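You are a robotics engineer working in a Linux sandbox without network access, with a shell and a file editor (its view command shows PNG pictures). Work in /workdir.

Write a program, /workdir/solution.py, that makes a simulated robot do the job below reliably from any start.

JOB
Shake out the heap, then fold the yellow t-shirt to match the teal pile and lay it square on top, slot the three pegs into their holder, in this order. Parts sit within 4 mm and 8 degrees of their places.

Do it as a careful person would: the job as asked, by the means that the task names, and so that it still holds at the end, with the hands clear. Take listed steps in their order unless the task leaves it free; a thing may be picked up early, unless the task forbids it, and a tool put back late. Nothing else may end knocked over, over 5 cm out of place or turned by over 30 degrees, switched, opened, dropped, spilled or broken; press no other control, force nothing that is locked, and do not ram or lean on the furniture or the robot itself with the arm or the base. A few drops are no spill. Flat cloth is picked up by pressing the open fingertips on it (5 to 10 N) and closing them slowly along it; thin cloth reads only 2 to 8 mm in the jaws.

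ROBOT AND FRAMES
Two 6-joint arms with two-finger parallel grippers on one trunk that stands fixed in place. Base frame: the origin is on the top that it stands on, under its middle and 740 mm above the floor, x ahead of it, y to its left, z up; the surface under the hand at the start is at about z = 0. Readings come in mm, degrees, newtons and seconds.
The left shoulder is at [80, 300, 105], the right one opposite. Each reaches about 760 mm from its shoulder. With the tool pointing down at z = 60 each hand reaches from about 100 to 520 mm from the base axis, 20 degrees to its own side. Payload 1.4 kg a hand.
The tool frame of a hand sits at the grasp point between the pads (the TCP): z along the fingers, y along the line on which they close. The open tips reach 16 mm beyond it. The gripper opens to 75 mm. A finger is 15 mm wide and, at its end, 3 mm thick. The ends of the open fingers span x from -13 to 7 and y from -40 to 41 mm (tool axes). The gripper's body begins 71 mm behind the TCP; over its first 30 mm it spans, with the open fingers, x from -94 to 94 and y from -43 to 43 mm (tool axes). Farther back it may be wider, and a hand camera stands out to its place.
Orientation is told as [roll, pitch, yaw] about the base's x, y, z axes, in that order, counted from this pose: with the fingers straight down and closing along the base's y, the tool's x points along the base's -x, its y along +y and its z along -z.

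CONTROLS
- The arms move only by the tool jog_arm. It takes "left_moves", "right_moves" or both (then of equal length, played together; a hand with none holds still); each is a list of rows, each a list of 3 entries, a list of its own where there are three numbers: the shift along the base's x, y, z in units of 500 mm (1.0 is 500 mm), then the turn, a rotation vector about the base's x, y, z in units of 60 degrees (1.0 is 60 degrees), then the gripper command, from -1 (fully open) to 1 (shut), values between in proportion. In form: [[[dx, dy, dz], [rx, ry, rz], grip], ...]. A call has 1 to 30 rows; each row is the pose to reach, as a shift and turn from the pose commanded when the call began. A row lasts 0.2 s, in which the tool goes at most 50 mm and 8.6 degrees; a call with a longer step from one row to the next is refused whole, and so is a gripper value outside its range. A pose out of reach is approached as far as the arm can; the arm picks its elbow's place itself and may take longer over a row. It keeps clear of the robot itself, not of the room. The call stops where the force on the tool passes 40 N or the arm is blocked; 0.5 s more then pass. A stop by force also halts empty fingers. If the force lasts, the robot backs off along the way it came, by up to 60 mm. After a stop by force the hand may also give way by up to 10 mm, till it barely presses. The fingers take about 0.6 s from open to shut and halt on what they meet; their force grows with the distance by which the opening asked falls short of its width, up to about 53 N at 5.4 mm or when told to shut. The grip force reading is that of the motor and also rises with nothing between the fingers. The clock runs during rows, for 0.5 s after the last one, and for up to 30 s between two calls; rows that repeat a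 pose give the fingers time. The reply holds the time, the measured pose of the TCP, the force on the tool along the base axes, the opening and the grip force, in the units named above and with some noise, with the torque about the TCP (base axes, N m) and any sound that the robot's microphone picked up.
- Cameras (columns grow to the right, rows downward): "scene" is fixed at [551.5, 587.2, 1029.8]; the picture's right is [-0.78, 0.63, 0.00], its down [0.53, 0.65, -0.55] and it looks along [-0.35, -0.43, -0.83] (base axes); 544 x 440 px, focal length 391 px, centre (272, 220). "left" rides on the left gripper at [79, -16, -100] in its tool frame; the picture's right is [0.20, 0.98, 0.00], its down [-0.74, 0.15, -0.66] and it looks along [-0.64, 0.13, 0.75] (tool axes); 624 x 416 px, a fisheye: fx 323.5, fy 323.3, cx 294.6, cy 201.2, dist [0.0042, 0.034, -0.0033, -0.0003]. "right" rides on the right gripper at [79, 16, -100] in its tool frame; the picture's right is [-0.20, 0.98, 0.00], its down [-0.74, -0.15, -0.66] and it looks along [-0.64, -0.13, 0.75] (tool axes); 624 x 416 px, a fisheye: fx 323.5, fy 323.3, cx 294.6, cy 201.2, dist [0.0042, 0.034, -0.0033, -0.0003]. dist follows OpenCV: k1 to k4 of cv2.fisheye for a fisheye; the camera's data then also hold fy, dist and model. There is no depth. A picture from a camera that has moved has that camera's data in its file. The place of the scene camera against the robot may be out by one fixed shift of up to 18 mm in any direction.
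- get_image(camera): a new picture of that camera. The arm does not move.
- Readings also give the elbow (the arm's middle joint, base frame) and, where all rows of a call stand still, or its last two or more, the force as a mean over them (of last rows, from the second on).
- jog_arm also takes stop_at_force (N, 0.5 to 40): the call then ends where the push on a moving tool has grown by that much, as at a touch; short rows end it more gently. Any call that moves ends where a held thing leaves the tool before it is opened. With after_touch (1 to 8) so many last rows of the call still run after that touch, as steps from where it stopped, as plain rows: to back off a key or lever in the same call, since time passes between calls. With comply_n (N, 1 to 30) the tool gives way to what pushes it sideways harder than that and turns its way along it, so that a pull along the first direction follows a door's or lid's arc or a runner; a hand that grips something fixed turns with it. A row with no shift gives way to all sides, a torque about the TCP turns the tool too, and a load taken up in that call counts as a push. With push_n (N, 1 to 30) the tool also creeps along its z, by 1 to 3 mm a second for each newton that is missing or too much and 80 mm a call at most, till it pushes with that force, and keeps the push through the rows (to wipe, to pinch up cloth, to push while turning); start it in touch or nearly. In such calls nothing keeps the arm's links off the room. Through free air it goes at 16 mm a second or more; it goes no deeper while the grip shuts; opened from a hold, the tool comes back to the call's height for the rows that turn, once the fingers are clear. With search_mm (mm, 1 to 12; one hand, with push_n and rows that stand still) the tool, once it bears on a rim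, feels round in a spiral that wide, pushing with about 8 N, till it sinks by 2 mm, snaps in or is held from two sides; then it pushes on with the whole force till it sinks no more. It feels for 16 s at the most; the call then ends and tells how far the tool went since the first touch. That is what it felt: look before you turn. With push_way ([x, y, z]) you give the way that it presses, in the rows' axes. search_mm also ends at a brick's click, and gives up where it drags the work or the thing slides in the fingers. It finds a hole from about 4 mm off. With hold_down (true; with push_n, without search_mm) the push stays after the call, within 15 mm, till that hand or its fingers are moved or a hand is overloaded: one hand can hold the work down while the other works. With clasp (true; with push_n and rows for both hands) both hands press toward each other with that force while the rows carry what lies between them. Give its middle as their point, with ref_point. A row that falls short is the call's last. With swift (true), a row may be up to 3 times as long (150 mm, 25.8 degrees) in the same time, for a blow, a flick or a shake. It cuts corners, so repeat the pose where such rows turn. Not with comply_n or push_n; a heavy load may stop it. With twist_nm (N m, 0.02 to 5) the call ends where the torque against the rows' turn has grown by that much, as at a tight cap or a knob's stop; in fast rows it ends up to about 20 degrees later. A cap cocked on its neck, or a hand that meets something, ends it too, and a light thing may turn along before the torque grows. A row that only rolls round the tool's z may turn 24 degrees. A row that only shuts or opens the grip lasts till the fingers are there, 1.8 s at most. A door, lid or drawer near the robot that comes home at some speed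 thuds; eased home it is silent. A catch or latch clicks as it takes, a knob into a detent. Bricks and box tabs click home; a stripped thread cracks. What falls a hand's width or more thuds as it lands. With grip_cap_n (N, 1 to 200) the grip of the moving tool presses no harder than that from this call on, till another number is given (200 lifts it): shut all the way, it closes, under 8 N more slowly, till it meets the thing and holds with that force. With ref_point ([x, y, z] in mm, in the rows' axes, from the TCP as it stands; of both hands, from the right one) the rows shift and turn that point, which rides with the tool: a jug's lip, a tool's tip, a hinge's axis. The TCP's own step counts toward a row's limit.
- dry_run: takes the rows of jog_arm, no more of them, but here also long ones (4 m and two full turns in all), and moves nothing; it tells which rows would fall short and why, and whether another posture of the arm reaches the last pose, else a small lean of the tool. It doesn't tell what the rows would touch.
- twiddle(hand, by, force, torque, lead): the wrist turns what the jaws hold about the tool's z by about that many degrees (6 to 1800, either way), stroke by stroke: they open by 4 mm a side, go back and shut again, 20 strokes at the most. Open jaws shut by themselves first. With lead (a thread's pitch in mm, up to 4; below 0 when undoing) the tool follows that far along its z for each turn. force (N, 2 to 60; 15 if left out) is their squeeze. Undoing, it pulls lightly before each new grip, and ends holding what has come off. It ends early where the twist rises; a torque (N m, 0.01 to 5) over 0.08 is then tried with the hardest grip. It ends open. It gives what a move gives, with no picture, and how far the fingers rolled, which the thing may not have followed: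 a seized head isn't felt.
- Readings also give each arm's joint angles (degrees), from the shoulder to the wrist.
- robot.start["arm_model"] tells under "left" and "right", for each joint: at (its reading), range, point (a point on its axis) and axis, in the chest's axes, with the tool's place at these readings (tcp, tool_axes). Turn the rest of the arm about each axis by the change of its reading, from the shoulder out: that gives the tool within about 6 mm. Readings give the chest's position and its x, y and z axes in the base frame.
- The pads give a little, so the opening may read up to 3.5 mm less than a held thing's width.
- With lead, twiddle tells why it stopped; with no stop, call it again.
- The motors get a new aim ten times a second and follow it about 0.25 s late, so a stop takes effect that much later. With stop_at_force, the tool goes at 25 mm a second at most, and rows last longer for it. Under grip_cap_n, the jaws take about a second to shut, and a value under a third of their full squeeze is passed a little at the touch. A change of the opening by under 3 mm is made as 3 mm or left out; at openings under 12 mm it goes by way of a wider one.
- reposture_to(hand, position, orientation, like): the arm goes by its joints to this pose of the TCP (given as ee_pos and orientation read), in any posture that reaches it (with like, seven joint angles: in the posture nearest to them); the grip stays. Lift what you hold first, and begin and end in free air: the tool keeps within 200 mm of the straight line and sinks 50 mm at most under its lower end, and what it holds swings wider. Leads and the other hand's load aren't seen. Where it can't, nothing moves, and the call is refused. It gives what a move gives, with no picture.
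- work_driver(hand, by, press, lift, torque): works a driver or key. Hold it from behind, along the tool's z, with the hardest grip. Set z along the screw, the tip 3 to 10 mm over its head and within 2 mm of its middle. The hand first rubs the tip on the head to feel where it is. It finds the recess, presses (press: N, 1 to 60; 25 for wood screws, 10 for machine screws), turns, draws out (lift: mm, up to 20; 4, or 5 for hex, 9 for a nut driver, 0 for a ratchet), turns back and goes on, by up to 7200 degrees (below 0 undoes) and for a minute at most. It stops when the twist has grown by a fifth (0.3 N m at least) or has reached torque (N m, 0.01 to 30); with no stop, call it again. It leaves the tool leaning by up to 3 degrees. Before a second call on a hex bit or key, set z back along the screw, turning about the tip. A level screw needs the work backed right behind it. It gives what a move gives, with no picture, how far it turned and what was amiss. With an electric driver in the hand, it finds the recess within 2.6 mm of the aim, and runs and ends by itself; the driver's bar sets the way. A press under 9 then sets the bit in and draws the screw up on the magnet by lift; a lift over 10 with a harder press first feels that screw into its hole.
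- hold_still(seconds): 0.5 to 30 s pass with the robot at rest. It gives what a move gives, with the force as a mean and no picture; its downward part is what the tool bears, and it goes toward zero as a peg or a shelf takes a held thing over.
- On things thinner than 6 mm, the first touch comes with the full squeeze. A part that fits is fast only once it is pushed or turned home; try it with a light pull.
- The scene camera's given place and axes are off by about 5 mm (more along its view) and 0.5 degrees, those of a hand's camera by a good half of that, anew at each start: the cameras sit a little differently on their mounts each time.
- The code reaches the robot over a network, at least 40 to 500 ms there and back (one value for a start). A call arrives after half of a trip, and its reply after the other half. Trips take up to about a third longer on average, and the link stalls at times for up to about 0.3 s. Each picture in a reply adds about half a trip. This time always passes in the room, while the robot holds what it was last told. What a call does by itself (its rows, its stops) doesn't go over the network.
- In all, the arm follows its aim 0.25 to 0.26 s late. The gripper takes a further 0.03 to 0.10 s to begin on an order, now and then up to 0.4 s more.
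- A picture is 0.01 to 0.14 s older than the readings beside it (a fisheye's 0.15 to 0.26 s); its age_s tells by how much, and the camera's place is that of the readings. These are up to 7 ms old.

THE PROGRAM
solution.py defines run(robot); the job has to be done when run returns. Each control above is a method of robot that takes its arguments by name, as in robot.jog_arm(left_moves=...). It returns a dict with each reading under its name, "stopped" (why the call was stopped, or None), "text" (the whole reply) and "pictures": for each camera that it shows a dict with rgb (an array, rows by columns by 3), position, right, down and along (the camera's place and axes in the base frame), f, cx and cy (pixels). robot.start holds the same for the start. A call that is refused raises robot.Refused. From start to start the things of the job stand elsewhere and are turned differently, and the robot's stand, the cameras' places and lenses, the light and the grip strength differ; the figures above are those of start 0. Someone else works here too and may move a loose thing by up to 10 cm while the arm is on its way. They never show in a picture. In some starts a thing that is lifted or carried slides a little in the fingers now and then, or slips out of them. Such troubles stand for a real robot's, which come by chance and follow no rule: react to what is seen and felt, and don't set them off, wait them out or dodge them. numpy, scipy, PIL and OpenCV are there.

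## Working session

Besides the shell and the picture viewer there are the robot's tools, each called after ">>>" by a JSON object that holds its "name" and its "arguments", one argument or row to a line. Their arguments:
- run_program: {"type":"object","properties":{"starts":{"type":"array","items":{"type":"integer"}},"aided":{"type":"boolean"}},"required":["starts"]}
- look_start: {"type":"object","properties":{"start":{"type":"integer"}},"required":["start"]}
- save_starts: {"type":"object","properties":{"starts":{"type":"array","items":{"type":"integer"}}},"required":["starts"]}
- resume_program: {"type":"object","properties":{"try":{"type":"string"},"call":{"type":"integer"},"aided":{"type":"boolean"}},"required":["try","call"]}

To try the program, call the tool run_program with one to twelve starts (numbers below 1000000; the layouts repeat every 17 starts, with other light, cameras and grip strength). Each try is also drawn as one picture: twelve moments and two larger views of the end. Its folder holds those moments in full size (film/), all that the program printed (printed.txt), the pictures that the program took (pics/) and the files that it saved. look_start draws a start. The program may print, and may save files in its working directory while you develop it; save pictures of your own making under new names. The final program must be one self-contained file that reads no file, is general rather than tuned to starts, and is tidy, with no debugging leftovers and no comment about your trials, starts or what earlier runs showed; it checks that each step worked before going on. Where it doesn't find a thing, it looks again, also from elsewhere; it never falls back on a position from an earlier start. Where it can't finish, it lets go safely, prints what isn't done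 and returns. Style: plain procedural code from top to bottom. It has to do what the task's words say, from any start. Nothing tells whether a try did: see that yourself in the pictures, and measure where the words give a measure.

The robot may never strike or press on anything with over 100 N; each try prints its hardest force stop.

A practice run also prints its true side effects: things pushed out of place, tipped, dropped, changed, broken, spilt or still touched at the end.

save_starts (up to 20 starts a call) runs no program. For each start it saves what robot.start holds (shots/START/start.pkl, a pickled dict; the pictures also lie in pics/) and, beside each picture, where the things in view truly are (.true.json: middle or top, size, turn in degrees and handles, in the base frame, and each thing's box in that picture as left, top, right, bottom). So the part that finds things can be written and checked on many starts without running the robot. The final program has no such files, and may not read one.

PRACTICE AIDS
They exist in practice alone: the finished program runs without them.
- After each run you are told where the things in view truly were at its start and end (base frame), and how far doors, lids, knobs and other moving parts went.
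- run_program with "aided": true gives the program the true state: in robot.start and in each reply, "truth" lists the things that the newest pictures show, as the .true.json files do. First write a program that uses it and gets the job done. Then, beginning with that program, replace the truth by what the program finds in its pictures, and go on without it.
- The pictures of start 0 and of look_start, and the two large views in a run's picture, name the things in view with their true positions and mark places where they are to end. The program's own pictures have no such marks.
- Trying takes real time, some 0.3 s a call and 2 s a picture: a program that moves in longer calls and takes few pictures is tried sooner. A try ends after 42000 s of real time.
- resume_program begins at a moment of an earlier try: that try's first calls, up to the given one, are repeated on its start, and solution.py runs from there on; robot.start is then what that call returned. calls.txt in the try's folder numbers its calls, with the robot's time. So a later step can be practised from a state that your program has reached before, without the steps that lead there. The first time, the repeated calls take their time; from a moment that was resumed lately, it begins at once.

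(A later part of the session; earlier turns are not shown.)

>>> {"name": "run_program", "arguments": {
  "starts": [46,47,50,51,54,57,58,59,60,61,62,65],
  "aided": true
}}

```text
start 46: the program ran to its end; ended at 578 s after 364 calls; force stops 0; side effects: none; picture: runs/035_start46/film.png
truly, at the start (base frame, mm): yellow t-shirt middle [347.0, 324.0, 33.0], its own corners (two of the hem, then the upper outer ends) [[412.0, 327.0, 2.0], [357.0, 329.0, 1.0], [319.0, 422.0, 1.0], [404.0, 246.0, 6.0]], the middle of its top edge [265.0, 330.0, 2.0], 20% lying open; peg holder middle [513.0, -240.0, 8.0], turned 84.0 degrees; red peg middle [509.0, -446.0, 17.0], turned 88.0 degrees; red peg middle [511.0, -399.0, 17.0], turned 88.0 degrees; red peg middle [512.0, -352.0, 17.0], turned 88.0 degrees; folded teal t-shirt middle [280.0, -321.0, 39.0], turned 92.0 degrees; folded teal t-shirt middle [282.0, -325.0, 18.0], turned 89.0 degrees; laundry board middle [283.0, -324.0, 4.0], turned 91.0 degrees; clothes peg board middle [511.0, -399.0, 4.0], turned 88.0 degrees; checked napkin middle [223.0, -572.0, 25.0], its own corners [[254.0, -575.0, 1.0], [195.0, -499.0, 5.0], [148.0, -575.0, 39.0], [313.0, -604.0, 2.0]], 20% lying open
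truly, at the end (base frame, mm): yellow t-shirt middle [495.0, 45.0, 7.0], its own corners (two of the hem, then the upper outer ends) [[356.0, 175.0, 2.0], [590.0, 310.0, 18.0], [386.0, 67.0, 13.0], [387.0, -134.0, 9.0]], the middle of its top edge [531.0, -128.0, 6.0], 58% lying open; peg holder middle [514.0, -246.0, 8.0], turned 85.0 degrees; red peg middle [513.0, -276.0, 17.0], turned 85.0 degrees; red peg middle [515.0, -246.0, 17.0], turned 83.0 degrees; red peg middle [518.0, -215.0, 17.0], turned 85.0 degrees; checked napkin middle [223.0, -572.0, 25.0], its own corners [[254.0, -575.0, 1.0], [195.0, -499.0, 5.0], [148.0, -575.0, 39.0], [313.0, -604.0, 2.0]], 20% lying open; folded teal t-shirt middle [280.0, -321.0, 39.0], turned 92.0 degrees; folded teal t-shirt middle [282.0, -325.0, 18.0], turned 89.0 degrees; laundry board middle [283.0, -324.0, 4.0], turned 91.0 degrees; clothes peg board middle [511.0, -399.0, 4.0], turned 88.0 degrees
FAILED the shirt does not lie neatly on the pile
pegs done
Trying again, as the cloth slipped from the fingers
Trying again, as the fingers do not get hold of the cloth
Trying again, as the fingers do not get hold of the cloth
Trying again, as the fingers do not get hold of the cloth
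STOPPED Setback('the shirt does not come to lie flat')

start 47: the program ran to its end; ended at 690 s after 399 calls; force stops 0; side effects: none; picture: runs/035_start47/film.png
truly, at the start (base frame, mm): yellow t-shirt middle [347.0, 174.0, 33.0], its own corners (two of the hem, then the upper outer ends) [[412.0, 177.0, 2.0], [357.0, 179.0, 1.0], [319.0, 272.0, 1.0], [404.0, 96.0, 6.0]], the middle of its top edge [265.0, 180.0, 2.0], 20% lying open; peg holder middle [505.0, -397.0, 8.0], turned 88.0 degrees; red peg middle [489.0, -597.0, 17.0], turned 89.0 degrees; red peg middle [489.0, -550.0, 17.0], turned 89.0 degrees; red peg middle [490.0, -503.0, 17.0], turned 89.0 degrees; folded teal t-shirt middle [279.0, -495.0, 39.0], turned 89.0 degrees; folded teal t-shirt middle [280.0, -497.0, 18.0], turned 87.0 degrees; laundry board middle [281.0, -498.0, 4.0], turned 88.0 degrees; checked napkin middle [223.0, -722.0, 25.0], its own corners [[254.0, -725.0, 1.0], [195.0, -649.0, 5.0], [148.0, -725.0, 39.0], [313.0, -754.0, 2.0]], 20% lying open; clothes peg board middle [489.0, -550.0, 4.0], turned 89.0 degrees
truly, at the end (base frame, mm): yellow t-shirt middle [307.0, -494.0, 66.0], its own corners (two of the hem, then the upper outer ends) [[219.0, -521.0, 57.0], [227.0, -473.0, 58.0], [292.0, -511.0, 73.0], [328.0, -487.0, 62.0]], the middle of its top edge [199.0, -502.0, 51.0], 24% lying open; peg holder middle [505.0, -397.0, 8.0], turned 88.0 degrees; red peg middle [489.0, -597.0, 17.0], turned 89.0 degrees; red peg middle [489.0, -550.0, 17.0], turned 89.0 degrees; red peg middle [490.0, -503.0, 17.0], turned 89.0 degrees; folded teal t-shirt middle [279.0, -495.0, 39.0], turned 89.0 degrees; folded teal t-shirt middle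 [280.0, -497.0, 18.0], turned 87.0 degrees; laundry board middle [281.0, -498.0, 4.0], turned 88.0 degrees; checked napkin middle [223.0, -722.0, 25.0], its own corners [[254.0, -725.0, 1.0], [195.0, -649.0, 5.0], [148.0, -725.0, 39.0], [313.0, -754.0, 2.0]], 20% lying open; clothes peg board middle [489.0, -550.0, 4.0], turned 89.0 degrees
flat again

start 50: the program ran to its end; ended at 754 s after 374 calls; force stops 0; side effects: none; picture: runs/035_start50/film.png
truly, at the start (base frame, mm): yellow t-shirt middle [347.0, 174.0, 33.0], its own corners (two of the hem, then the upper outer ends) [[412.0, 177.0, 2.0], [357.0, 179.0, 1.0], [319.0, 272.0, 1.0], [404.0, 96.0, 6.0]], the middle of its top edge [265.0, 180.0, 2.0], 20% lying open; peg holder middle [497.0, -395.0, 8.0], turned 90.0 degrees; red peg middle [507.0, -586.0, 17.0], turned 89.0 degrees; red peg middle [508.0, -539.0, 17.0], turned 89.0 degrees; red peg middle [508.0, -492.0, 17.0], turned 89.0 degrees; folded teal t-shirt middle [274.0, -451.0, 39.0], turned 97.0 degrees; folded teal t-shirt middle [274.0, -458.0, 18.0], turned 95.0 degrees; laundry board middle [278.0, -453.0, 4.0], turned 96.0 degrees; checked napkin middle [223.0, -722.0, 25.0], its own corners [[254.0, -725.0, 1.0], [195.0, -649.0, 5.0], [148.0, -725.0, 39.0], [313.0, -754.0, 2.0]], 20% lying open; clothes peg board middle [508.0, -539.0, 4.0], turned 89.0 degrees
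truly, at the end (base frame, mm): yellow t-shirt middle [362.0, 142.0, 12.0], its own corners (two of the hem, then the upper outer ends) [[186.0, 14.0, 12.0], [456.0, 34.0, 28.0], [524.0, 76.0, 9.0], [291.0, 295.0, 9.0]], the middle of its top edge [410.0, 148.0, 1.0], 49% lying open; peg holder middle [497.0, -395.0, 8.0], turned 90.0 degrees; red peg middle [507.0, -586.0, 17.0], turned 89.0 degrees; red peg middle [508.0, -539.0, 17.0], turned 89.0 degrees; red peg middle [508.0, -492.0, 17.0], turned 89.0 degrees; folded teal t-shirt middle [274.0, -451.0, 39.0], turned 97.0 degrees; folded teal t-shirt middle [274.0, -458.0, 18.0], turned 95.0 degrees; laundry board middle [278.0, -453.0, 4.0], turned 96.0 degrees; checked napkin middle [223.0, -722.0, 25.0], its own corners [[254.0, -725.0, 1.0], [195.0, -649.0, 5.0], [148.0, -725.0, 39.0], [313.0, -754.0, 2.0]], 20% lying open; clothes peg board middle [508.0, -539.0, 4.0], turned 89.0 degrees
STOPPED Setback('the shirt does not come to lie flat')

start 51: the program ran to its end; ended at 737 s after 412 calls; force stops 0; side effects: none; picture: runs/035_start51/film.png
truly, at the start (base frame, mm): yellow t-shirt middle [357.0, 336.0, 33.0], its own corners (two of the hem, then the upper outer ends) [[292.0, 333.0, 2.0], [347.0, 331.0, 1.0], [385.0, 238.0, 1.0], [300.0, 414.0, 6.0]], the middle of its top edge [439.0, 330.0, 2.0], 20% lying open; peg holder middle [497.0, -245.0, 8.0], turned 90.0 degrees; red peg middle [495.0, -444.0, 17.0], turned 80.0 degrees; red peg middle [503.0, -398.0, 17.0], turned 80.0 degrees; red peg middle [511.0, -351.0, 17.0], turned 80.0 degrees; folded teal t-shirt middle [282.0, -361.0, 39.0], turned 92.0 degrees; folded teal t-shirt middle [283.0, -365.0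, 18.0], turned 90.0 degrees; laundry board middle [285.0, -364.0, 4.0], turned 91.0 degrees; clothes peg board middle [503.0, -398.0, 4.0], turned 80.0 degrees; checked napkin middle [223.0, -572.0, 25.0], its own corners [[254.0, -575.0, 1.0], [195.0, -499.0, 5.0], [148.0, -575.0, 39.0], [313.0, -604.0, 2.0]], 20% lying open
truly, at the end (base frame, mm): yellow t-shirt middle [330.0, 69.0, 8.0], its own corners (two of the hem, then the upper outer ends) [[536.0, -83.0, 4.0], [521.0, 169.0, 2.0], [347.0, 154.0, 10.0], [191.0, -134.0, 16.0]], the middle of its top edge [158.0, 112.0, 24.0], 76% lying open; peg holder middle [497.0, -245.0, 8.0], turned 90.0 degrees; red peg middle [495.0, -444.0, 17.0], turned 80.0 degrees; red peg middle [503.0, -398.0, 17.0], turned 80.0 degrees; red peg middle [511.0, -351.0, 17.0], turned 80.0 degrees; checked napkin middle [223.0, -572.0, 25.0], its own corners [[254.0, -575.0, 1.0], [195.0, -499.0, 5.0], [148.0, -575.0, 39.0], [313.0, -604.0, 2.0]], 20% lying open; folded teal t-shirt middle [282.0, -361.0, 39.0], turned 92.0 degrees; folded teal t-shirt middle [283.0, -365.0, 18.0], turned 90.0 degrees; laundry board middle [285.0, -364.0, 4.0], turned 91.0 degrees; clothes peg board middle [503.0, -398.0, 4.0], turned 80.0 degrees
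STOPPED Late()

start 54: the program ran to its end; ended at 734 s after 395 calls; force stops 0; side effects: none; picture: runs/035_start54/film.png
truly, at the start (base frame, mm): yellow t-shirt middle [357.0, 186.0, 33.0], its own corners (two of the hem, then the upper outer ends) [[292.0, 183.0, 2.0], [347.0, 181.0, 1.0], [385.0, 88.0, 1.0], [300.0, 264.0, 6.0]], the middle of its top edge [439.0, 180.0, 2.0], 20% lying open; peg holder middle [493.0, -392.0, 8.0], turned 84.0 degrees; red peg middle [497.0, -587.0, 17.0], turned 90.0 degrees; red peg middle [497.0, -540.0, 17.0], turned 90.0 degrees; red peg middle [497.0, -493.0, 17.0], turned 90.0 degrees; folded teal t-shirt middle [282.0, -498.0, 39.0], turned 91.0 degrees; folded teal t-shirt middle [284.0, -501.0, 18.0], turned 89.0 degrees; laundry board middle [285.0, -501.0, 4.0], turned 90.0 degrees; checked napkin middle [223.0, -722.0, 25.0], its own corners [[254.0, -725.0, 1.0], [195.0, -649.0, 5.0], [148.0, -725.0, 39.0], [313.0, -754.0, 2.0]], 20% lying open; clothes peg board middle [497.0, -540.0, 4.0], turned 90.0 degrees
truly, at the end (base frame, mm): yellow t-shirt middle [382.0, -14.0, 7.0], its own corners (two of the hem, then the upper outer ends) [[151.0, -123.0, 2.0], [167.0, 122.0, 10.0], [526.0, 104.0, 14.0], [461.0, -139.0, 1.0]], the middle of its top edge [575.0, -38.0, 2.0], 81% lying open; peg holder middle [493.0, -392.0, 8.0], turned 84.0 degrees; red peg middle [497.0, -587.0, 17.0], turned 90.0 degrees; red peg middle [497.0, -540.0, 17.0], turned 90.0 degrees; red peg middle [497.0, -493.0, 17.0], turned 90.0 degrees; checked napkin middle [223.0, -722.0, 25.0], its own corners [[254.0, -725.0, 1.0], [195.0, -649.0, 5.0], [148.0, -725.0, 39.0], [313.0, -754.0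, 2.0]], 20% lying open; folded teal t-shirt middle [282.0, -498.0, 39.0], turned 91.0 degrees; folded teal t-shirt middle [284.0, -501.0, 18.0], turned 89.0 degrees; laundry board middle [285.0, -501.0, 4.0], turned 90.0 degrees
STOPPED Late()

start 57: the program ran to its end; ended at 787 s after 367 calls; force stops 0; side effects: none; picture: runs/035_start57/film.png
truly, at the start (base frame, mm): yellow t-shirt middle [357.0, 186.0, 33.0], its own corners (two of the hem, then the upper outer ends) [[292.0, 183.0, 2.0], [347.0, 181.0, 1.0], [385.0, 88.0, 1.0], [300.0, 264.0, 6.0]], the middle of its top edge [439.0, 180.0, 2.0], 20% lying open; peg holder middle [497.0, -395.0, 8.0], turned 90.0 degrees; red peg middle [497.0, -587.0, 17.0], turned 90.0 degrees; red peg middle [497.0, -540.0, 17.0], turned 90.0 degrees; red peg middle [497.0, -493.0, 17.0], turned 90.0 degrees; folded teal t-shirt middle [287.0, -481.0, 39.0], turned 87.0 degrees; folded teal t-shirt middle [288.0, -481.0, 18.0], turned 85.0 degrees; laundry board middle [289.0, -484.0, 4.0], turned 86.0 degrees; checked napkin middle [223.0, -722.0, 25.0], its own corners [[254.0, -725.0, 1.0], [195.0, -649.0, 5.0], [148.0, -725.0, 39.0], [313.0, -754.0, 2.0]], 20% lying open; clothes peg board middle [497.0, -540.0, 4.0], turned 90.0 degrees
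truly, at the end (base frame, mm): yellow t-shirt middle [373.0, 134.0, 15.0], its own corners (two of the hem, then the upper outer ends) [[175.0, 36.0, 14.0], [436.0, 7.0, 16.0], [458.0, 106.0, 1.0], [264.0, 265.0, 1.0]], the middle of its top edge [397.0, 121.0, 3.0], 45% lying open; peg holder middle [497.0, -395.0, 8.0], turned 90.0 degrees; red peg middle [497.0, -587.0, 17.0], turned 90.0 degrees; red peg middle [497.0, -540.0, 17.0], turned 90.0 degrees; red peg middle [497.0, -493.0, 17.0], turned 90.0 degrees; checked napkin middle [223.0, -722.0, 25.0], its own corners [[254.0, -725.0, 1.0], [195.0, -649.0, 5.0], [148.0, -725.0, 39.0], [313.0, -754.0, 2.0]], 20% lying open; folded teal t-shirt middle [287.0, -481.0, 39.0], turned 87.0 degrees; folded teal t-shirt middle [288.0, -482.0, 18.0], turned 85.0 degrees; laundry board middle [289.0, -484.0, 4.0], turned 86.0 degrees
STOPPED Late()

start 58: the program ran to its end; ended at 807 s after 411 calls; force stops 0; side effects: none; picture: runs/035_start58/film.png
truly, at the start (base frame, mm): yellow t-shirt middle [357.0, 186.0, 33.0], its own corners (two of the hem, then the upper outer ends) [[292.0, 183.0, 2.0], [347.0, 181.0, 1.0], [385.0, 88.0, 1.0], [300.0, 264.0, 6.0]], the middle of its top edge [439.0, 180.0, 2.0], 20% lying open; peg holder middle [508.0, -397.0, 8.0], turned 94.0 degrees; red peg middle [499.0, -595.0, 17.0], turned 94.0 degrees; red peg middle [496.0, -548.0, 17.0], turned 94.0 degrees; red peg middle [493.0, -501.0, 17.0], turned 94.0 degrees; folded teal t-shirt middle [281.0, -501.0, 39.0], turned 88.0 degrees; folded teal t-shirt middle [282.0, -502.0, 18.0], turned 86.0 degrees; laundry board middle [283.0, -504.0, 4.0], turned 87.0 degrees; checked napkin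 middle [223.0, -722.0, 25.0], its own corners [[254.0, -725.0, 1.0], [195.0, -649.0, 5.0], [148.0, -725.0, 39.0], [313.0, -754.0, 2.0]], 20% lying open; clothes peg board middle [496.0, -548.0, 4.0], turned 94.0 degrees
truly, at the end (base frame, mm): yellow t-shirt middle [356.0, 162.0, 12.0], its own corners (two of the hem, then the upper outer ends) [[178.0, 36.0, 10.0], [428.0, 52.0, 2.0], [515.0, 185.0, 1.0], [249.0, 270.0, 1.0]], the middle of its top edge [381.0, 118.0, 2.0], 51% lying open; peg holder middle [508.0, -397.0, 8.0], turned 94.0 degrees; red peg middle [499.0, -595.0, 17.0], turned 94.0 degrees; red peg middle [496.0, -548.0, 17.0], turned 94.0 degrees; red peg middle [493.0, -501.0, 17.0], turned 94.0 degrees; checked napkin middle [223.0, -722.0, 25.0], its own corners [[254.0, -725.0, 1.0], [195.0, -649.0, 5.0], [148.0, -725.0, 39.0], [313.0, -754.0, 2.0]], 20% lying open; folded teal t-shirt middle [281.0, -501.0, 39.0], turned 88.0 degrees; folded teal t-shirt middle [282.0, -502.0, 18.0], turned 86.0 degrees; laundry board middle [283.0, -504.0, 4.0], turned 87.0 degrees
Trying again, as the cloth slipped from the fingers
FAILED the shirt does not come to lie flat
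Trying again, as the fingers do not get hold of the cloth
STOPPED Late()

start 59: the program ran to its end; ended at 761 s after 399 calls; force stops 0; side effects: none; picture: runs/035_start59/film.png
truly, at the start (base frame, mm): yellow t-shirt middle [347.0, 174.0, 33.0], its own corners (two of the hem, then the upper outer ends) [[412.0, 177.0, 2.0], [357.0, 179.0, 1.0], [319.0, 272.0, 1.0], [404.0, 96.0, 6.0]], the middle of its top edge [265.0, 180.0, 2.0], 20% lying open; peg holder middle [497.0, -396.0, 8.0], turned 86.0 degrees; red peg middle [497.0, -587.0, 17.0], turned 90.0 degrees; red peg middle [497.0, -540.0, 17.0], turned 90.0 degrees; red peg middle [497.0, -493.0, 17.0], turned 90.0 degrees; folded teal t-shirt middle [284.0, -476.0, 39.0], turned 95.0 degrees; folded teal t-shirt middle [283.0, -482.0, 18.0], turned 92.0 degrees; laundry board middle [287.0, -479.0, 4.0], turned 93.0 degrees; checked napkin middle [223.0, -722.0, 25.0], its own corners [[254.0, -725.0, 1.0], [195.0, -649.0, 5.0], [148.0, -725.0, 39.0], [313.0, -754.0, 2.0]], 20% lying open; clothes peg board middle [497.0, -540.0, 4.0], turned 90.0 degrees
truly, at the end (base frame, mm): yellow t-shirt middle [350.0, 161.0, 12.0], its own corners (two of the hem, then the upper outer ends) [[449.0, 16.0, 7.0], [177.0, 1.0, 4.0], [317.0, 262.0, 27.0], [516.0, 114.0, 7.0]], the middle of its top edge [374.0, 185.0, 2.0], 51% lying open; peg holder middle [497.0, -396.0, 8.0], turned 86.0 degrees; red peg middle [497.0, -587.0, 17.0], turned 90.0 degrees; red peg middle [497.0, -540.0, 17.0], turned 90.0 degrees; red peg middle [497.0, -493.0, 17.0], turned 90.0 degrees; checked napkin middle [223.0, -722.0, 25.0], its own corners [[254.0, -725.0, 1.0], [195.0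, -649.0, 5.0], [148.0, -725.0, 39.0], [313.0, -754.0, 2.0]], 20% lying open; folded teal t-shirt middle [284.0, -477.0, 39.0], turned 95.0 degrees; folded teal t-shirt middle [283.0, -482.0, 18.0], turned 92.0 degrees; laundry board middle [287.0, -479.0, 4.0], turned 93.0 degrees
FAILED the shirt does not lie neatly on the pile
Trying again, as the shirt is out of reach
STOPPED Late()

start 60: the program ran to its end; ended at 755 s after 401 calls; force stops 0; side effects: none; picture: runs/035_start60/film.png
truly, at the start (base frame, mm): yellow t-shirt middle [357.0, 186.0, 33.0], its own corners (two of the hem, then the upper outer ends) [[292.0, 183.0, 2.0], [347.0, 181.0, 1.0], [385.0, 88.0, 1.0], [300.0, 264.0, 6.0]], the middle of its top edge [439.0, 180.0, 2.0], 20% lying open; peg holder middle [497.0, -395.0, 8.0], turned 90.0 degrees; red peg middle [497.0, -587.0, 17.0], turned 90.0 degrees; red peg middle [497.0, -540.0, 17.0], turned 90.0 degrees; red peg middle [497.0, -493.0, 17.0], turned 90.0 degrees; folded teal t-shirt middle [278.0, -443.0, 39.0], turned 88.0 degrees; folded teal t-shirt middle [279.0, -444.0, 18.0], turned 86.0 degrees; laundry board middle [280.0, -446.0, 4.0], turned 87.0 degrees; checked napkin middle [223.0, -722.0, 25.0], its own corners [[254.0, -725.0, 1.0], [195.0, -649.0, 5.0], [148.0, -725.0, 39.0], [313.0, -754.0, 2.0]], 20% lying open; clothes peg board middle [497.0, -540.0, 4.0], turned 90.0 degrees
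truly, at the end (base frame, mm): yellow t-shirt middle [352.0, -30.0, 12.0], its own corners (two of the hem, then the upper outer ends) [[500.0, -92.0, 2.0], [509.0, 71.0, 2.0], [267.0, 49.0, 1.0], [250.0, -59.0, 16.0]], the middle of its top edge [203.0, -102.0, 2.0], 56% lying open; peg holder middle [497.0, -395.0, 8.0], turned 90.0 degrees; red peg middle [497.0, -587.0, 17.0], turned 90.0 degrees; red peg middle [497.0, -540.0, 17.0], turned 90.0 degrees; red peg middle [497.0, -493.0, 17.0], turned 90.0 degrees; checked napkin middle [223.0, -722.0, 25.0], its own corners [[254.0, -725.0, 1.0], [195.0, -649.0, 5.0], [148.0, -725.0, 39.0], [313.0, -754.0, 2.0]], 20% lying open
STOPPED Late()

start 61: the program ran to its end; ended at 728 s after 396 calls; force stops 0; side effects: none; picture: runs/035_start61/film.png
truly, at the start (base frame, mm): yellow t-shirt middle [357.0, 186.0, 33.0], its own corners (two of the hem, then the upper outer ends) [[292.0, 183.0, 2.0], [347.0, 181.0, 1.0], [385.0, 88.0, 1.0], [300.0, 264.0, 6.0]], the middle of its top edge [439.0, 180.0, 2.0], 20% lying open; peg holder middle [497.0, -395.0, 8.0], turned 90.0 degrees; red peg middle [492.0, -589.0, 17.0], turned 88.0 degrees; red peg middle [494.0, -542.0, 17.0], turned 88.0 degrees; red peg middle [495.0, -495.0, 17.0], turned 88.0 degrees; folded teal t-shirt middle [284.0, -491.0, 39.0], turned 89.0 degrees; folded teal t-shirt middle [285.0, -493.0, 18.0], turned 86.0 degrees; laundry board middle [287.0, -495.0, 4.0], turned 88.0 degrees; checked napkin middle [223.0, -722.0, 25.0], its own corners [[254.0, -725.0, 1.0], [195.0, -649.0, 5.0], [148.0, -725.0, 39.0], [313.0, -754.0, 2.0]], 20% lying open; clothes peg board middle [494.0, -542.0, 4.0],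 turned 88.0 degrees
truly, at the end (base frame, mm): yellow t-shirt middle [344.0, 17.0, 5.0], its own corners (two of the hem, then the upper outer ends) [[159.0, 155.0, 20.0], [146.0, -138.0, 7.0], [474.0, -196.0, 9.0], [456.0, 146.0, 12.0]], the middle of its top edge [529.0, 50.0, 2.0], 85% lying open; peg holder middle [497.0, -395.0, 8.0], turned 90.0 degrees; red peg middle [492.0, -589.0, 17.0], turned 88.0 degrees; red peg middle [494.0, -542.0, 17.0], turned 88.0 degrees; red peg middle [495.0, -495.0, 17.0], turned 88.0 degrees; folded teal t-shirt middle [284.0, -492.0, 39.0], turned 89.0 degrees; folded teal t-shirt middle [285.0, -493.0, 18.0], turned 86.0 degrees; laundry board middle [286.0, -495.0, 4.0], turned 88.0 degrees; checked napkin middle [223.0, -722.0, 25.0], its own corners [[254.0, -725.0, 1.0], [195.0, -649.0, 5.0], [148.0, -725.0, 39.0], [313.0, -754.0, 2.0]], 20% lying open; clothes peg board middle [494.0, -542.0, 4.0], turned 88.0 degrees
STOPPED Late()

start 62: the program ran to its end; ended at 744 s after 394 calls; force stops 0; side effects: none; picture: runs/035_start62/film.png
truly, at the start (base frame, mm): yellow t-shirt middle [357.0, 186.0, 33.0], its own corners (two of the hem, then the upper outer ends) [[292.0, 183.0, 2.0], [347.0, 181.0, 1.0], [385.0, 88.0, 1.0], [300.0, 264.0, 6.0]], the middle of its top edge [439.0, 180.0, 2.0], 20% lying open; peg holder middle [497.0, -395.0, 8.0], turned 90.0 degrees; red peg middle [497.0, -587.0, 17.0], turned 90.0 degrees; red peg middle [497.0, -540.0, 17.0], turned 90.0 degrees; red peg middle [497.0, -493.0, 17.0], turned 90.0 degrees; folded teal t-shirt middle [274.0, -459.0, 39.0], turned 100.0 degrees; folded teal t-shirt middle [275.0, -469.0, 18.0], turned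 97.0 degrees; laundry board middle [278.0, -462.0, 4.0], turned 98.0 degrees; checked napkin middle [223.0, -722.0, 25.0], its own corners [[254.0, -725.0, 1.0], [195.0, -649.0, 5.0], [148.0, -725.0, 39.0], [313.0, -754.0, 2.0]], 20% lying open; clothes peg board middle [497.0, -540.0, 4.0], turned 90.0 degrees
truly, at the end (base frame, mm): yellow t-shirt middle [478.0, -29.0, 7.0], its own corners (two of the hem, then the upper outer ends) [[375.0, 108.0, 2.0], [570.0, 229.0, 2.0], [376.0, 9.0, 1.0], [395.0, -140.0, 12.0]], the middle of its top edge [529.0, -191.0, 2.0], 57% lying open; peg holder middle [497.0, -395.0, 8.0], turned 90.0 degrees; red peg middle [497.0, -587.0, 17.0], turned 90.0 degrees; red peg middle [497.0, -540.0, 17.0], turned 90.0 degrees; red peg middle [497.0, -493.0, 17.0], turned 90.0 degrees; folded teal t-shirt middle [274.0, -460.0, 39.0], turned 100.0 degrees; folded teal t-shirt middle [275.0, -469.0, 18.0], turned 97.0 degrees; laundry board middle [277.0, -462.0, 4.0], turned 98.0 degrees; checked napkin middle [223.0, -722.0, 25.0], its own corners [[254.0, -725.0, 1.0], [195.0, -649.0, 5.0], [148.0, -725.0, 39.0], [313.0, -754.0, 2.0]], 20% lying open; clothes peg board middle [497.0, -540.0, 4.0], turned 90.0 degrees
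STOPPED Setback('the shirt does not come to lie flat')

start 65: the program ran to its end; ended at 668 s after 333 calls; force stops 0; side effects: none; picture: runs/035_start65/film.png
truly, at the start (base frame, mm): yellow t-shirt middle [358.0, 336.0, 32.0], its own corners (two of the hem, then the upper outer ends) [[292.0, 333.0, 2.0], [347.0, 331.0, 1.0], [385.0, 238.0, 1.0], [300.0, 414.0, 6.0]], the middle of its top edge [439.0, 330.0, 2.0], 20% lying open; peg holder middle [512.0, -244.0, 8.0], turned 87.0 degrees; red peg middle [497.0, -437.0, 17.0], turned 90.0 degrees; red peg middle [497.0, -390.0, 17.0], turned 90.0 degrees; red peg middle [497.0, -343.0, 17.0], turned 90.0 degrees; folded teal t-shirt middle [279.0, -366.0, 39.0], turned 93.0 degrees; folded teal t-shirt middle [280.0, -371.0, 18.0], turned 90.0 degrees; clothes peg board middle [497.0, -390.0, 4.0], turned 90.0 degrees; laundry board middle [282.0, -369.0, 4.0], turned 92.0 degrees; checked napkin middle [223.0, -572.0, 25.0], its own corners [[254.0, -575.0, 1.0], [195.0, -499.0, 5.0], [148.0, -575.0, 39.0], [313.0, -604.0, 2.0]], 20% lying open
truly, at the end (base frame, mm): yellow t-shirt middle [378.0, 67.0, 5.0], its own corners (two of the hem, then the upper outer ends) [[198.0, -131.0, 14.0], [152.0, 146.0, 22.0], [471.0, 220.0, 22.0], [548.0, -132.0, 7.0]], the middle of its top edge [571.0, 118.0, 2.0], 93% lying open; peg holder middle [512.0, -244.0, 8.0], turned 87.0 degrees; red peg middle [497.0, -437.0, 17.0], turned 90.0 degrees; red peg middle [497.0, -390.0, 17.0], turned 90.0 degrees; red peg middle [497.0, -343.0, 17.0], turned 90.0 degrees; checked napkin middle [223.0, -572.0, 25.0], its own corners [[254.0, -575.0, 1.0], [195.0, -499.0, 5.0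], [148.0, -575.0, 39.0], [313.0, -604.0, 2.0]], 20% lying open; folded teal t-shirt middle [279.0, -367.0, 39.0], turned 93.0 degrees; folded teal t-shirt middle [280.0, -371.0, 18.0], turned 90.0 degrees; laundry board middle [282.0, -369.0, 4.0], turned 92.0 degrees; clothes peg board middle [497.0, -390.0, 4.0], turned 90.0 degrees
FAILED the shirt does not lie neatly on the pile
flat again
```

```bash
cd /workdir; ls; ls runs | tail -15; wc -l src/*.py; for d in runs/035_start*; do echo "== $d"; grep -E "FAULT|FOLD|STACK|edges|WAY|SHAKEN|flat\?|SETBACK|REDO|  hem|  line" $d/log.txt | cut -c1-200 | head -60; done | head -300
```

```text
dev
old
pics
runs
shots
solution.py
src
start0
034_start33
034_start5
034_start9
035_start46
035_start47
035_start50
035_start51
035_start54
035_start57
035_start58
035_start59
035_start60
035_start61
035_start62
035_start65
   345 src/a_arm.py
   323 src/b_see.py
   228 src/c_cloth.py
   458 src/d_shirt.py
   381 src/e_pegs.py
    53 src/f_job.py
   112 src/fake.py
    11 src/fk.py
     1 src/ids.py
    50 src/job11.py
    32 src/job13.py
    58 src/job14.py
    48 src/job15.py
    18 src/job16.py
    32 src/job17.py
    11 src/job18.py
    41 src/job19.py
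    40 src/job23.py
    10 src/job24.py
    44 src/job26.py
    37 src/job28.py
    46 src/job31.py
    44 src/job32.py
    23 src/job33.py
    26 src/job34.py
    33 src/job35.py
    41 src/z_dbg.py
  2546 total
== runs/035_start46
  hem [288. 363.] 36.0 37.3 fit 0.88 width 297.0 length 142.0
  line [301. 346.] 43.6 width 8.0 length 129.0
  WAY ends
  SHAKEN ends 482
  hem [263. 121.] 0.0 0.4 fit 1.05 width 318.0 length 311.0
  line [263. 121.] -1.4 width 319.0 length 312.0
  WAY lay
  hem [162.  59.] 8.0 11.0 fit 1.05 width 325.0 length 448.0
  line [162.  55.] 10.9 width 324.0 length 445.0
  flat? filled 1.0 sleeves [221. 247.]
  hem [152.  35.] 12.0 11.9 fit 1.05 width 325.0 length 452.0
  edges left [74, 74, 71, 82, 82, 83, 82]
  edges right [88, 88, 88, 86, 80, 83, 82]
  edges left [64, 67, 67, 79, 80, 81, 78]
  FOLD [219.  32.] 7.9 214.0 188.0 larger [-6.  6.] out [3. 5. 9. 1.] fill 0.88 collar 1.11 17.0
  STACK beyond [-5. -4. -4.  2.] turn 2.0 teal []
  FOLD [ 276. -326.] 5.0 218.0 177.0 larger [-0. -2.] out [ 3.  2. 11.  2.] fill 0.9 collar 1.61 34.0
  FAULT 1.36
REDO
  hem [384.  -8.] 160.0 163.6 fit 0.9 width 319.0 length 166.0
  line [385.  -7.] 164.8 width 234.0 length 154.0
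  WAY ends
SETBACK Setback('the cloth slipped from the fingers')
  hem [271.  31.] -8.0 -5.8 fit 0.83 width 340.0 length 178.0
  line [269.  15.] 22.1 width 177.0 length 234.0
  WAY ends
  SHAKEN ends 487
  hem [575.  16.] 180.0 -179.0 fit 0.84 width 348.0 length 260.0
  line [574.  78.] -165.6 width 391.0 length 254.0
  WAY hem
SETBACK Setback('the fingers do not get hold of the cloth')
  hem [580.  19.] 180.0 -177.4 fit 0.85 width 354.0 length 242.0
  line [577.  79.] -164.7 width 391.0 length 260.0
  WAY ends
SETBACK Setback('the fingers do not get hold of the cloth')
  hem [579.  22.] 180.0 -177.7 fit 0.85 width 356.0 length 241.0
  line [577.  76.] -165.8 width 392.0 length 250.0
  WAY ends
SETBACK Setback('the fingers do not get hold of the cloth')
== runs/035_start47
  hem [291. 100.] 80.0 74.8 fit 0.66 width 281.0 length 206.0
  line [328.  90.] 88.5 width 152.0 length 196.0
  WAY ends
  SHAKEN ends 491
  hem [291.  24.] 0.0 -2.6 fit 1.05 width 320.0 length 283.0
  line [291.  26.] -3.5 width 328.0 length 290.0
  WAY lay
  hem [153. -14.] 4.0 3.6 fit 1.05 width 332.0 length 444.0
  line [152. -12.] 2.1 width 328.0 length 450.0
  flat? filled 1.0 sleeves [218. 216.]
  hem [151.  -3.] 0.0 2.4 fit 1.05 width 329.0 length 443.0
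  edges left [90, 93, 96, 98, 98, 95, 95]
  edges right [80, 81, 80, 72, 70, 69, 71]
  edges left [86, 89, 93, 94, 94, 95, 94]
  FOLD [226.   4.] 3.0 223.0 175.0 larger [ 3. -5.] out [ 3.  2. 11.  1.] fill 0.91 collar 1.15 1.0
  STACK beyond [ 14.   2. -11.  -2.] turn 1.0 teal []
  FOLD [ 284. -495.] 0.9 229.0 182.0 larger [9. 2.] out [ 2.  1. 10.  3.] fill 0.9 collar 3.09 -3.0
  FAULT 0.83
REDO
  hem [397. -19.] 156.0 158.1 fit 0.91 width 332.0 length 171.0
  line [396. -22.] 168.6 width 157.0 length 183.0
  WAY ends
  SHAKEN ends 433
  hem [387. 142.] -56.0 -57.4 fit 0.88 width 304.0 length 398.0
  line [399. 150.] -79.6 width 243.0 length 423.0
  WAY ends
  SHAKEN ends 492
  hem [436. 145.] -40.0 -42.0 fit 0.91 width 312.0 length 361.0
  line [455. 166.] -77.4 width 190.0 length 433.0
  WAY hem
  SHAKEN hem 347
  hem [543.   7.] 180.0 179.6 fit 1.05 width 310.0 length 370.0
  line [543.   4.] 179.8 width 299.0 length 371.0
  WAY lay
  hem [152.   1.] 4.0 2.9 fit 1.05 width 327.0 length 423.0
  line [152.   4.] -1.3 width 319.0 length 425.0
  flat? filled 1.0 sleeves [202. 154.]
  WAY cuffs
  SHAKEN cuffs 423
  hem [184. -39.] 0.0 -0.1 fit 1.05 width 322.0 length 402.0
  line [184. -40.] -1.2 width 322.0 length 401.0
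  WAY lay
  hem [313.  22.] 92.0 92.5 fit 1.02 width 325.0 length 293.0
  line [300.  21.] 67.1 width 321.0 length 276.0
  WAY lay
  hem [520.  11.] -172.0 -172.4 fit 0.95 width 330.0 length 397.0
  line [521.  -1.] -178.2 width 287.0 length 376.0
  WAY cuffs
  SHAKEN cuffs 428
  hem [178.  18.] -8.0 -6.5 fit 1.05 width 326.0 length 419.0
  line [178.  18.] -6.9 width 322.0 length 422.0
  WAY lay
  hem [150.   5.] 0.0 0.7 fit 1.05 width 326.0 length 453.0
  line [150.   4.] 0.8 width 324.0 length 455.0
  flat? filled 1.0 sleeves [214. 209.]
  hem [150.   5.] 0.0 0.7 fit 1.05 width 326.0 length 455.0
  edges left [94, 94, 97, 98, 94, 91, 90]
  edges right [77, 77, 76, 74, 72, 74, 75]
  edges left [89, 91, 92, 93, 92, 88, 87]
  FOLD [215.  10.] -0.8 223.0 170.0 larger [  3. -10.] out [ 1.  3. 12.  1.] fill 0.91 collar 1.08 -4.0
== runs/035_start50
  hem [286. 163.] 20.0 14.8 fit 0.6 width 293.0 length 164.0
  line [293. 135.] 18.3 width 76.0 length 151.0
  WAY ends
  SHAKEN ends 492
  hem [286.  38.] -4.0 -5.1 fit 1.05 width 309.0 length 280.0
  line [286.  38.] -5.3 width 317.0 length 283.0
  WAY lay
  hem [162. -13.] 0.0 -1.4 fit 1.05 width 326.0 length 437.0
  line [162. -10.] 0.3 width 320.0 length 434.0
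  flat? filled 1.0 sleeves [226. 214.]
  hem [157.  -2.] -4.0 -2.4 fit 1.05 width 324.0 length 439.0
  edges left [89, 90, 89, 89, 86, 85, 82]
  edges right [84, 85, 88, 81, 77, 76, 69]
  edges left [84, 86, 88, 89, 89, 92, 89]
  FOLD [211.  -5.] -0.0 224.0 182.0 larger [4. 0.] out [ 0.  0. 13.  4.] fill 0.91 collar 1.39 -1.0
  STACK beyond [10.  7. -8.  1.] turn 0.0 teal []
  FOLD [ 274. -441.] 8.7 221.0 193.0 larger [ 6. 15.] out [3. 4. 9. 8.] fill 0.88 collar 1.84 4.0
  FAULT 0.66
REDO
  hem [393. -49.] 164.0 164.5 fit 0.83 width 289.0 length 156.0
  line [397. -36.] 170.2 width 40.0 length 149.0
  WAY ends
  SHAKEN ends 375
  hem [354. -56.] 0.0 2.0 fit 0.87 width 320.0 length 197.0
  line [354. -50.] 2.1 width 336.0 length 187.0
  WAY ends
  SHAKEN ends 487
  hem [ 379. -116.] 24.0 22.2 fit 0.87 width 289.0 length 320.0
  line [ 388. -140.] 49.5 width 310.0 length 403.0
  WAY hem
  SHAKEN hem 289
  hem [ 367. -131.] 92.0 95.6 fit 0.95 width 326.0 length 252.0
  line [ 363. -131.] 86.9 width 314.0 length 269.0
  WAY ends
  SHAKEN ends 486
  hem [398. -89.] 32.0 33.2 fit 0.9 width 337.0 length 321.0
  line [ 428. -136.] 56.8 width 268.0 length 365.0
  WAY hem
  SHAKEN hem 375
  hem [230.  39.] -12.0 -11.0 fit 0.96 width 337.0 length 328.0
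  line [230.  38.] -12.2 width 337.0 length 334.0
  WAY hem
  SHAKEN hem 284
  hem [380. 159.] -92.0 -92.0 fit 0.94 width 323.0 length 361.0
  line [385. 159.] -98.6 width 317.0 length 384.0
  WAY ends
  SHAKEN ends 495
  hem [343. -85.] 32.0 31.1 fit 0.87 width 353.0 length 365.0
  line [ 356. -108.] 31.1 width 337.0 length 347.0
  WAY hem
  SHAKEN hem 395
  hem [ 353. -145.] 76.0 77.8 fit 0.93 width 324.0 length 377.0
  line [ 373. -149.] 94.1 width 270.0 length 349.0
  WAY hem
  SHAKEN hem 333
  hem [519. -10.] 180.0 179.6 fit 1.05 width 324.0 length 352.0
  line [519.  -3.] -174.5 width 300.0 length 365.0
  WAY lay
  hem [142.  -2.] 0.0 0.6 fit 1.05 width 304.0 length 401.0
  line [143.  -5.] -1.1 width 308.0 length 401.0
== runs/035_start51
  hem [327. 265.] 60.0 66.6 fit 0.62 width 283.0 length 177.0
  line [297. 278.] 64.0 width 126.0 length 167.0
  WAY ends
  SHAKEN ends 487
  hem [260.  63.] 0.0 2.2 fit 1.05 width 318.0 length 308.0
  line [260.  64.] 3.7 width 322.0 length 325.0
  WAY lay
  hem [295.  34.] 88.0 89.9 fit 1.01 width 316.0 length 265.0
  line [289.  34.] 73.8 width 318.0 length 250.0
  WAY lay
  hem [116.  12.] 16.0 14.7 fit 1.05 width 318.0 length 454.0
  line [116.  13.] 13.4 width 310.0 length 446.0
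  flat? filled 1.0 sleeves [193. 237.]
  hem [130.  12.] 12.0 13.3 fit 1.05 width 317.0 length 447.0
  edges left [78, 75, 81, 88, 87, 87, 83]
  edges right [79, 79, 78, 79, 76, 75, 75]
  edges left [78, 76, 83, 88, 92, 94, 88]
  FOLD [193.  17.] 11.0 221.0 190.0 larger [ 3. 11.] out [ 5.  3. 10.  1.] fill 0.88 collar 0.88 9.0
  STACK beyond [-4. -6.  1. 12.] turn 0.0 teal []
  FOLD [ 276. -374.] 2.8 220.0 190.0 larger [-0. 11.] out [3. 2. 8. 5.] fill 0.88 collar 1.29 15.0
  FAULT 0.6
REDO
  hem [381. -37.] 160.0 159.5 fit 0.9 width 304.0 length 187.0
  line [378. -45.] 155.6 width 168.0 length 176.0
  WAY ends
  SHAKEN ends 387
  hem [526.  88.] -176.0 -178.0 fit 0.86 width 351.0 length 216.0
  line [525. 113.] -150.0 width 364.0 length 255.0
  WAY ends
  SHAKEN ends 484
  hem [574.  13.] 180.0 178.7 fit 0.83 width 351.0 length 183.0
  line [575.  54.] -162.1 width 166.0 length 188.0
  WAY hem
  SHAKEN hem 274
  hem [364. -22.] 88.0 82.5 fit 0.87 width 341.0 length 266.0
  line [328. -17.] 76.8 width 306.0 length 273.0
  WAY ends
  SHAKEN ends 486
  hem [424. 246.] -76.0 -75.3 fit 0.9 width 321.0 length 428.0
  line [424. 245.] -83.3 width 289.0 length 427.0
  WAY hem
  SHAKEN hem 392
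  hem [225. 118.] -16.0 -18.3 fit 0.96 width 298.0 length 363.0
  line [225. 118.] -14.8 width 322.0 length 354.0
  WAY hem
  SHAKEN hem 362
  hem [518.  81.] 180.0 178.7 fit 0.93 width 339.0 length 309.0
  line [518.  86.] -156.5 width 281.0 length 323.0
  WAY ends
  SHAKEN ends 479
  hem [424.  31.] 16.0 18.8 fit 0.86 width 321.0 length 224.0
  line [452. -52.] 65.6 width 267.0 length 361.0
  WAY hem
  SHAKEN hem 314
  hem [513.  69.] 180.0 -178.2 fit 1.01 width 318.0 length 315.0
  line [513.  63.] -179.9 width 314.0 length 305.0
  WAY lay
  hem [132.  25.] 8.0 7.1 fit 0.98 width 321.0 length 406.0
  line [131.  33.] -4.9 width 317.0 length 405.0
  WAY cuffs
== runs/035_start54
  hem [298. 183.] 44.0 40.2 fit 0.62 width 285.0 length 206.0
  line [326. 149.] 56.1 width 137.0 length 201.0
  WAY ends
  SHAKEN ends 489
  hem [285. -17.] 0.0 1.1 fit 1.05 width 322.0 length 306.0
  line [285. -13.] -4.5 width 326.0 length 301.0
  WAY lay
  hem [325.  37.] 88.0 90.1 fit 1.02 width 316.0 length 291.0
  line [319.  37.] 72.7 width 315.0 length 264.0
  WAY lay
  hem [160.  -3.] 4.0 2.2 fit 1.05 width 305.0 length 454.0
  line [160.  -4.] 4.4 width 305.0 length 449.0
  flat? filled 0.99 sleeves [191. 169.]
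  WAY cuffs
  SHAKEN cuffs 482
  hem [204.   8.] 0.0 1.4 fit 1.05 width 332.0 length 384.0
  line [204.   6.] 3.2 width 329.0 length 385.0
  WAY lay
  hem [320.  21.] 88.0 88.4 fit 1.04 width 318.0 length 299.0
  line [303.  21.] 69.7 width 318.0 length 281.0
  WAY lay
  hem [165.  -7.] -4.0 -0.3 fit 0.89 width 282.0 length 403.0
  line [165. -14.] 6.8 width 277.0 length 397.0
  WAY cuffs
  SHAKEN cuffs 402
  hem [173.  13.] 0.0 3.2 fit 1.05 width 319.0 length 394.0
  line [173.  19.] -3.4 width 325.0 length 398.0
  WAY lay
  hem [328.  37.] 88.0 90.8 fit 0.98 width 306.0 length 279.0
  line [322.  37.] 69.8 width 310.0 length 271.0
  WAY lay
  hem [137. -31.] 0.0 -0.3 fit 1.05 width 322.0 length 429.0
  line [137. -36.] 11.5 width 315.0 length 429.0
  flat? filled 1.0 sleeves [192. 253.]
  hem [131. -37.] 0.0 -0.4 fit 1.05 width 318.0 length 419.0
  edges left [83, 88, 86, 88, 86, 83, 80]
  edges right [59, 63, 65, 67, 74, 81, 66]
  edges left [79, 84, 84, 88, 86, 81, 72]
  FOLD [161. -34.] 1.0 215.0 178.0 larger [1. 4.] out [ 3.  2. 16.  1.] fill 0.86 collar 0.92 -15.0
  STACK beyond [ 3.  7. 19.  9.] turn 0.0 teal []
  FOLD [ 266. -504.] 0.0 236.0 194.0 larger [22. 20.] out [8. 2. 2. 2.] fill 0.87 collar 0.81 -3.0
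  FAULT 0.74
REDO
  hem [281.  18.] -12.0 -13.9 fit 0.86 width 363.0 length 153.0
  line [283.  28.] -12.3 width 150.0 length 147.0
  WAY ends
  SHAKEN ends 485
  hem [573. -56.] 180.0 -178.4 fit 0.86 width 360.0 length 263.0
  line [572.  -5.] -175.5 width 394.0 length 244.0
  WAY hem
  SHAKEN hem 325
  hem [365. 131.] -88.0 -88.6 fit 0.99 width 320.0 length 292.0
  line [363. 131.] -95.1 width 319.0 length 289.0
  WAY ends
  SHAKEN ends 482
  hem [378. -92.] 16.0 19.6 fit 0.89 width 313.0 length 304.0
  line [ 385. -112.] 18.7 width 326.0 length 292.0
  WAY hem
  SHAKEN hem 361
  hem [225.  -9.] -4.0 -1.8 fit 0.95 width 314.0 length 331.0
== runs/035_start57
  hem [418. 234.] -176.0 -172.1 fit 0.67 width 287.0 length 180.0
  line [423. 199.] 175.1 width 91.0 length 164.0
  WAY ends
  SHAKEN ends 492
  hem [288. -29.] 0.0 3.6 fit 1.05 width 315.0 length 297.0
  line [288. -27.] -0.4 width 318.0 length 295.0
  WAY lay
  hem [318.  33.] 92.0 92.8 fit 1.03 width 319.0 length 313.0
  line [313.  33.] 77.0 width 322.0 length 283.0
  WAY lay
  hem [149.  12.] 0.0 0.4 fit 1.05 width 308.0 length 447.0
  line [149.   9.] 2.2 width 305.0 length 441.0
  flat? filled 1.0 sleeves [195. 240.]
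  hem [156.   4.] 4.0 1.4 fit 1.05 width 309.0 length 442.0
  edges left [83, 88, 89, 92, 88, 86, 80]
```

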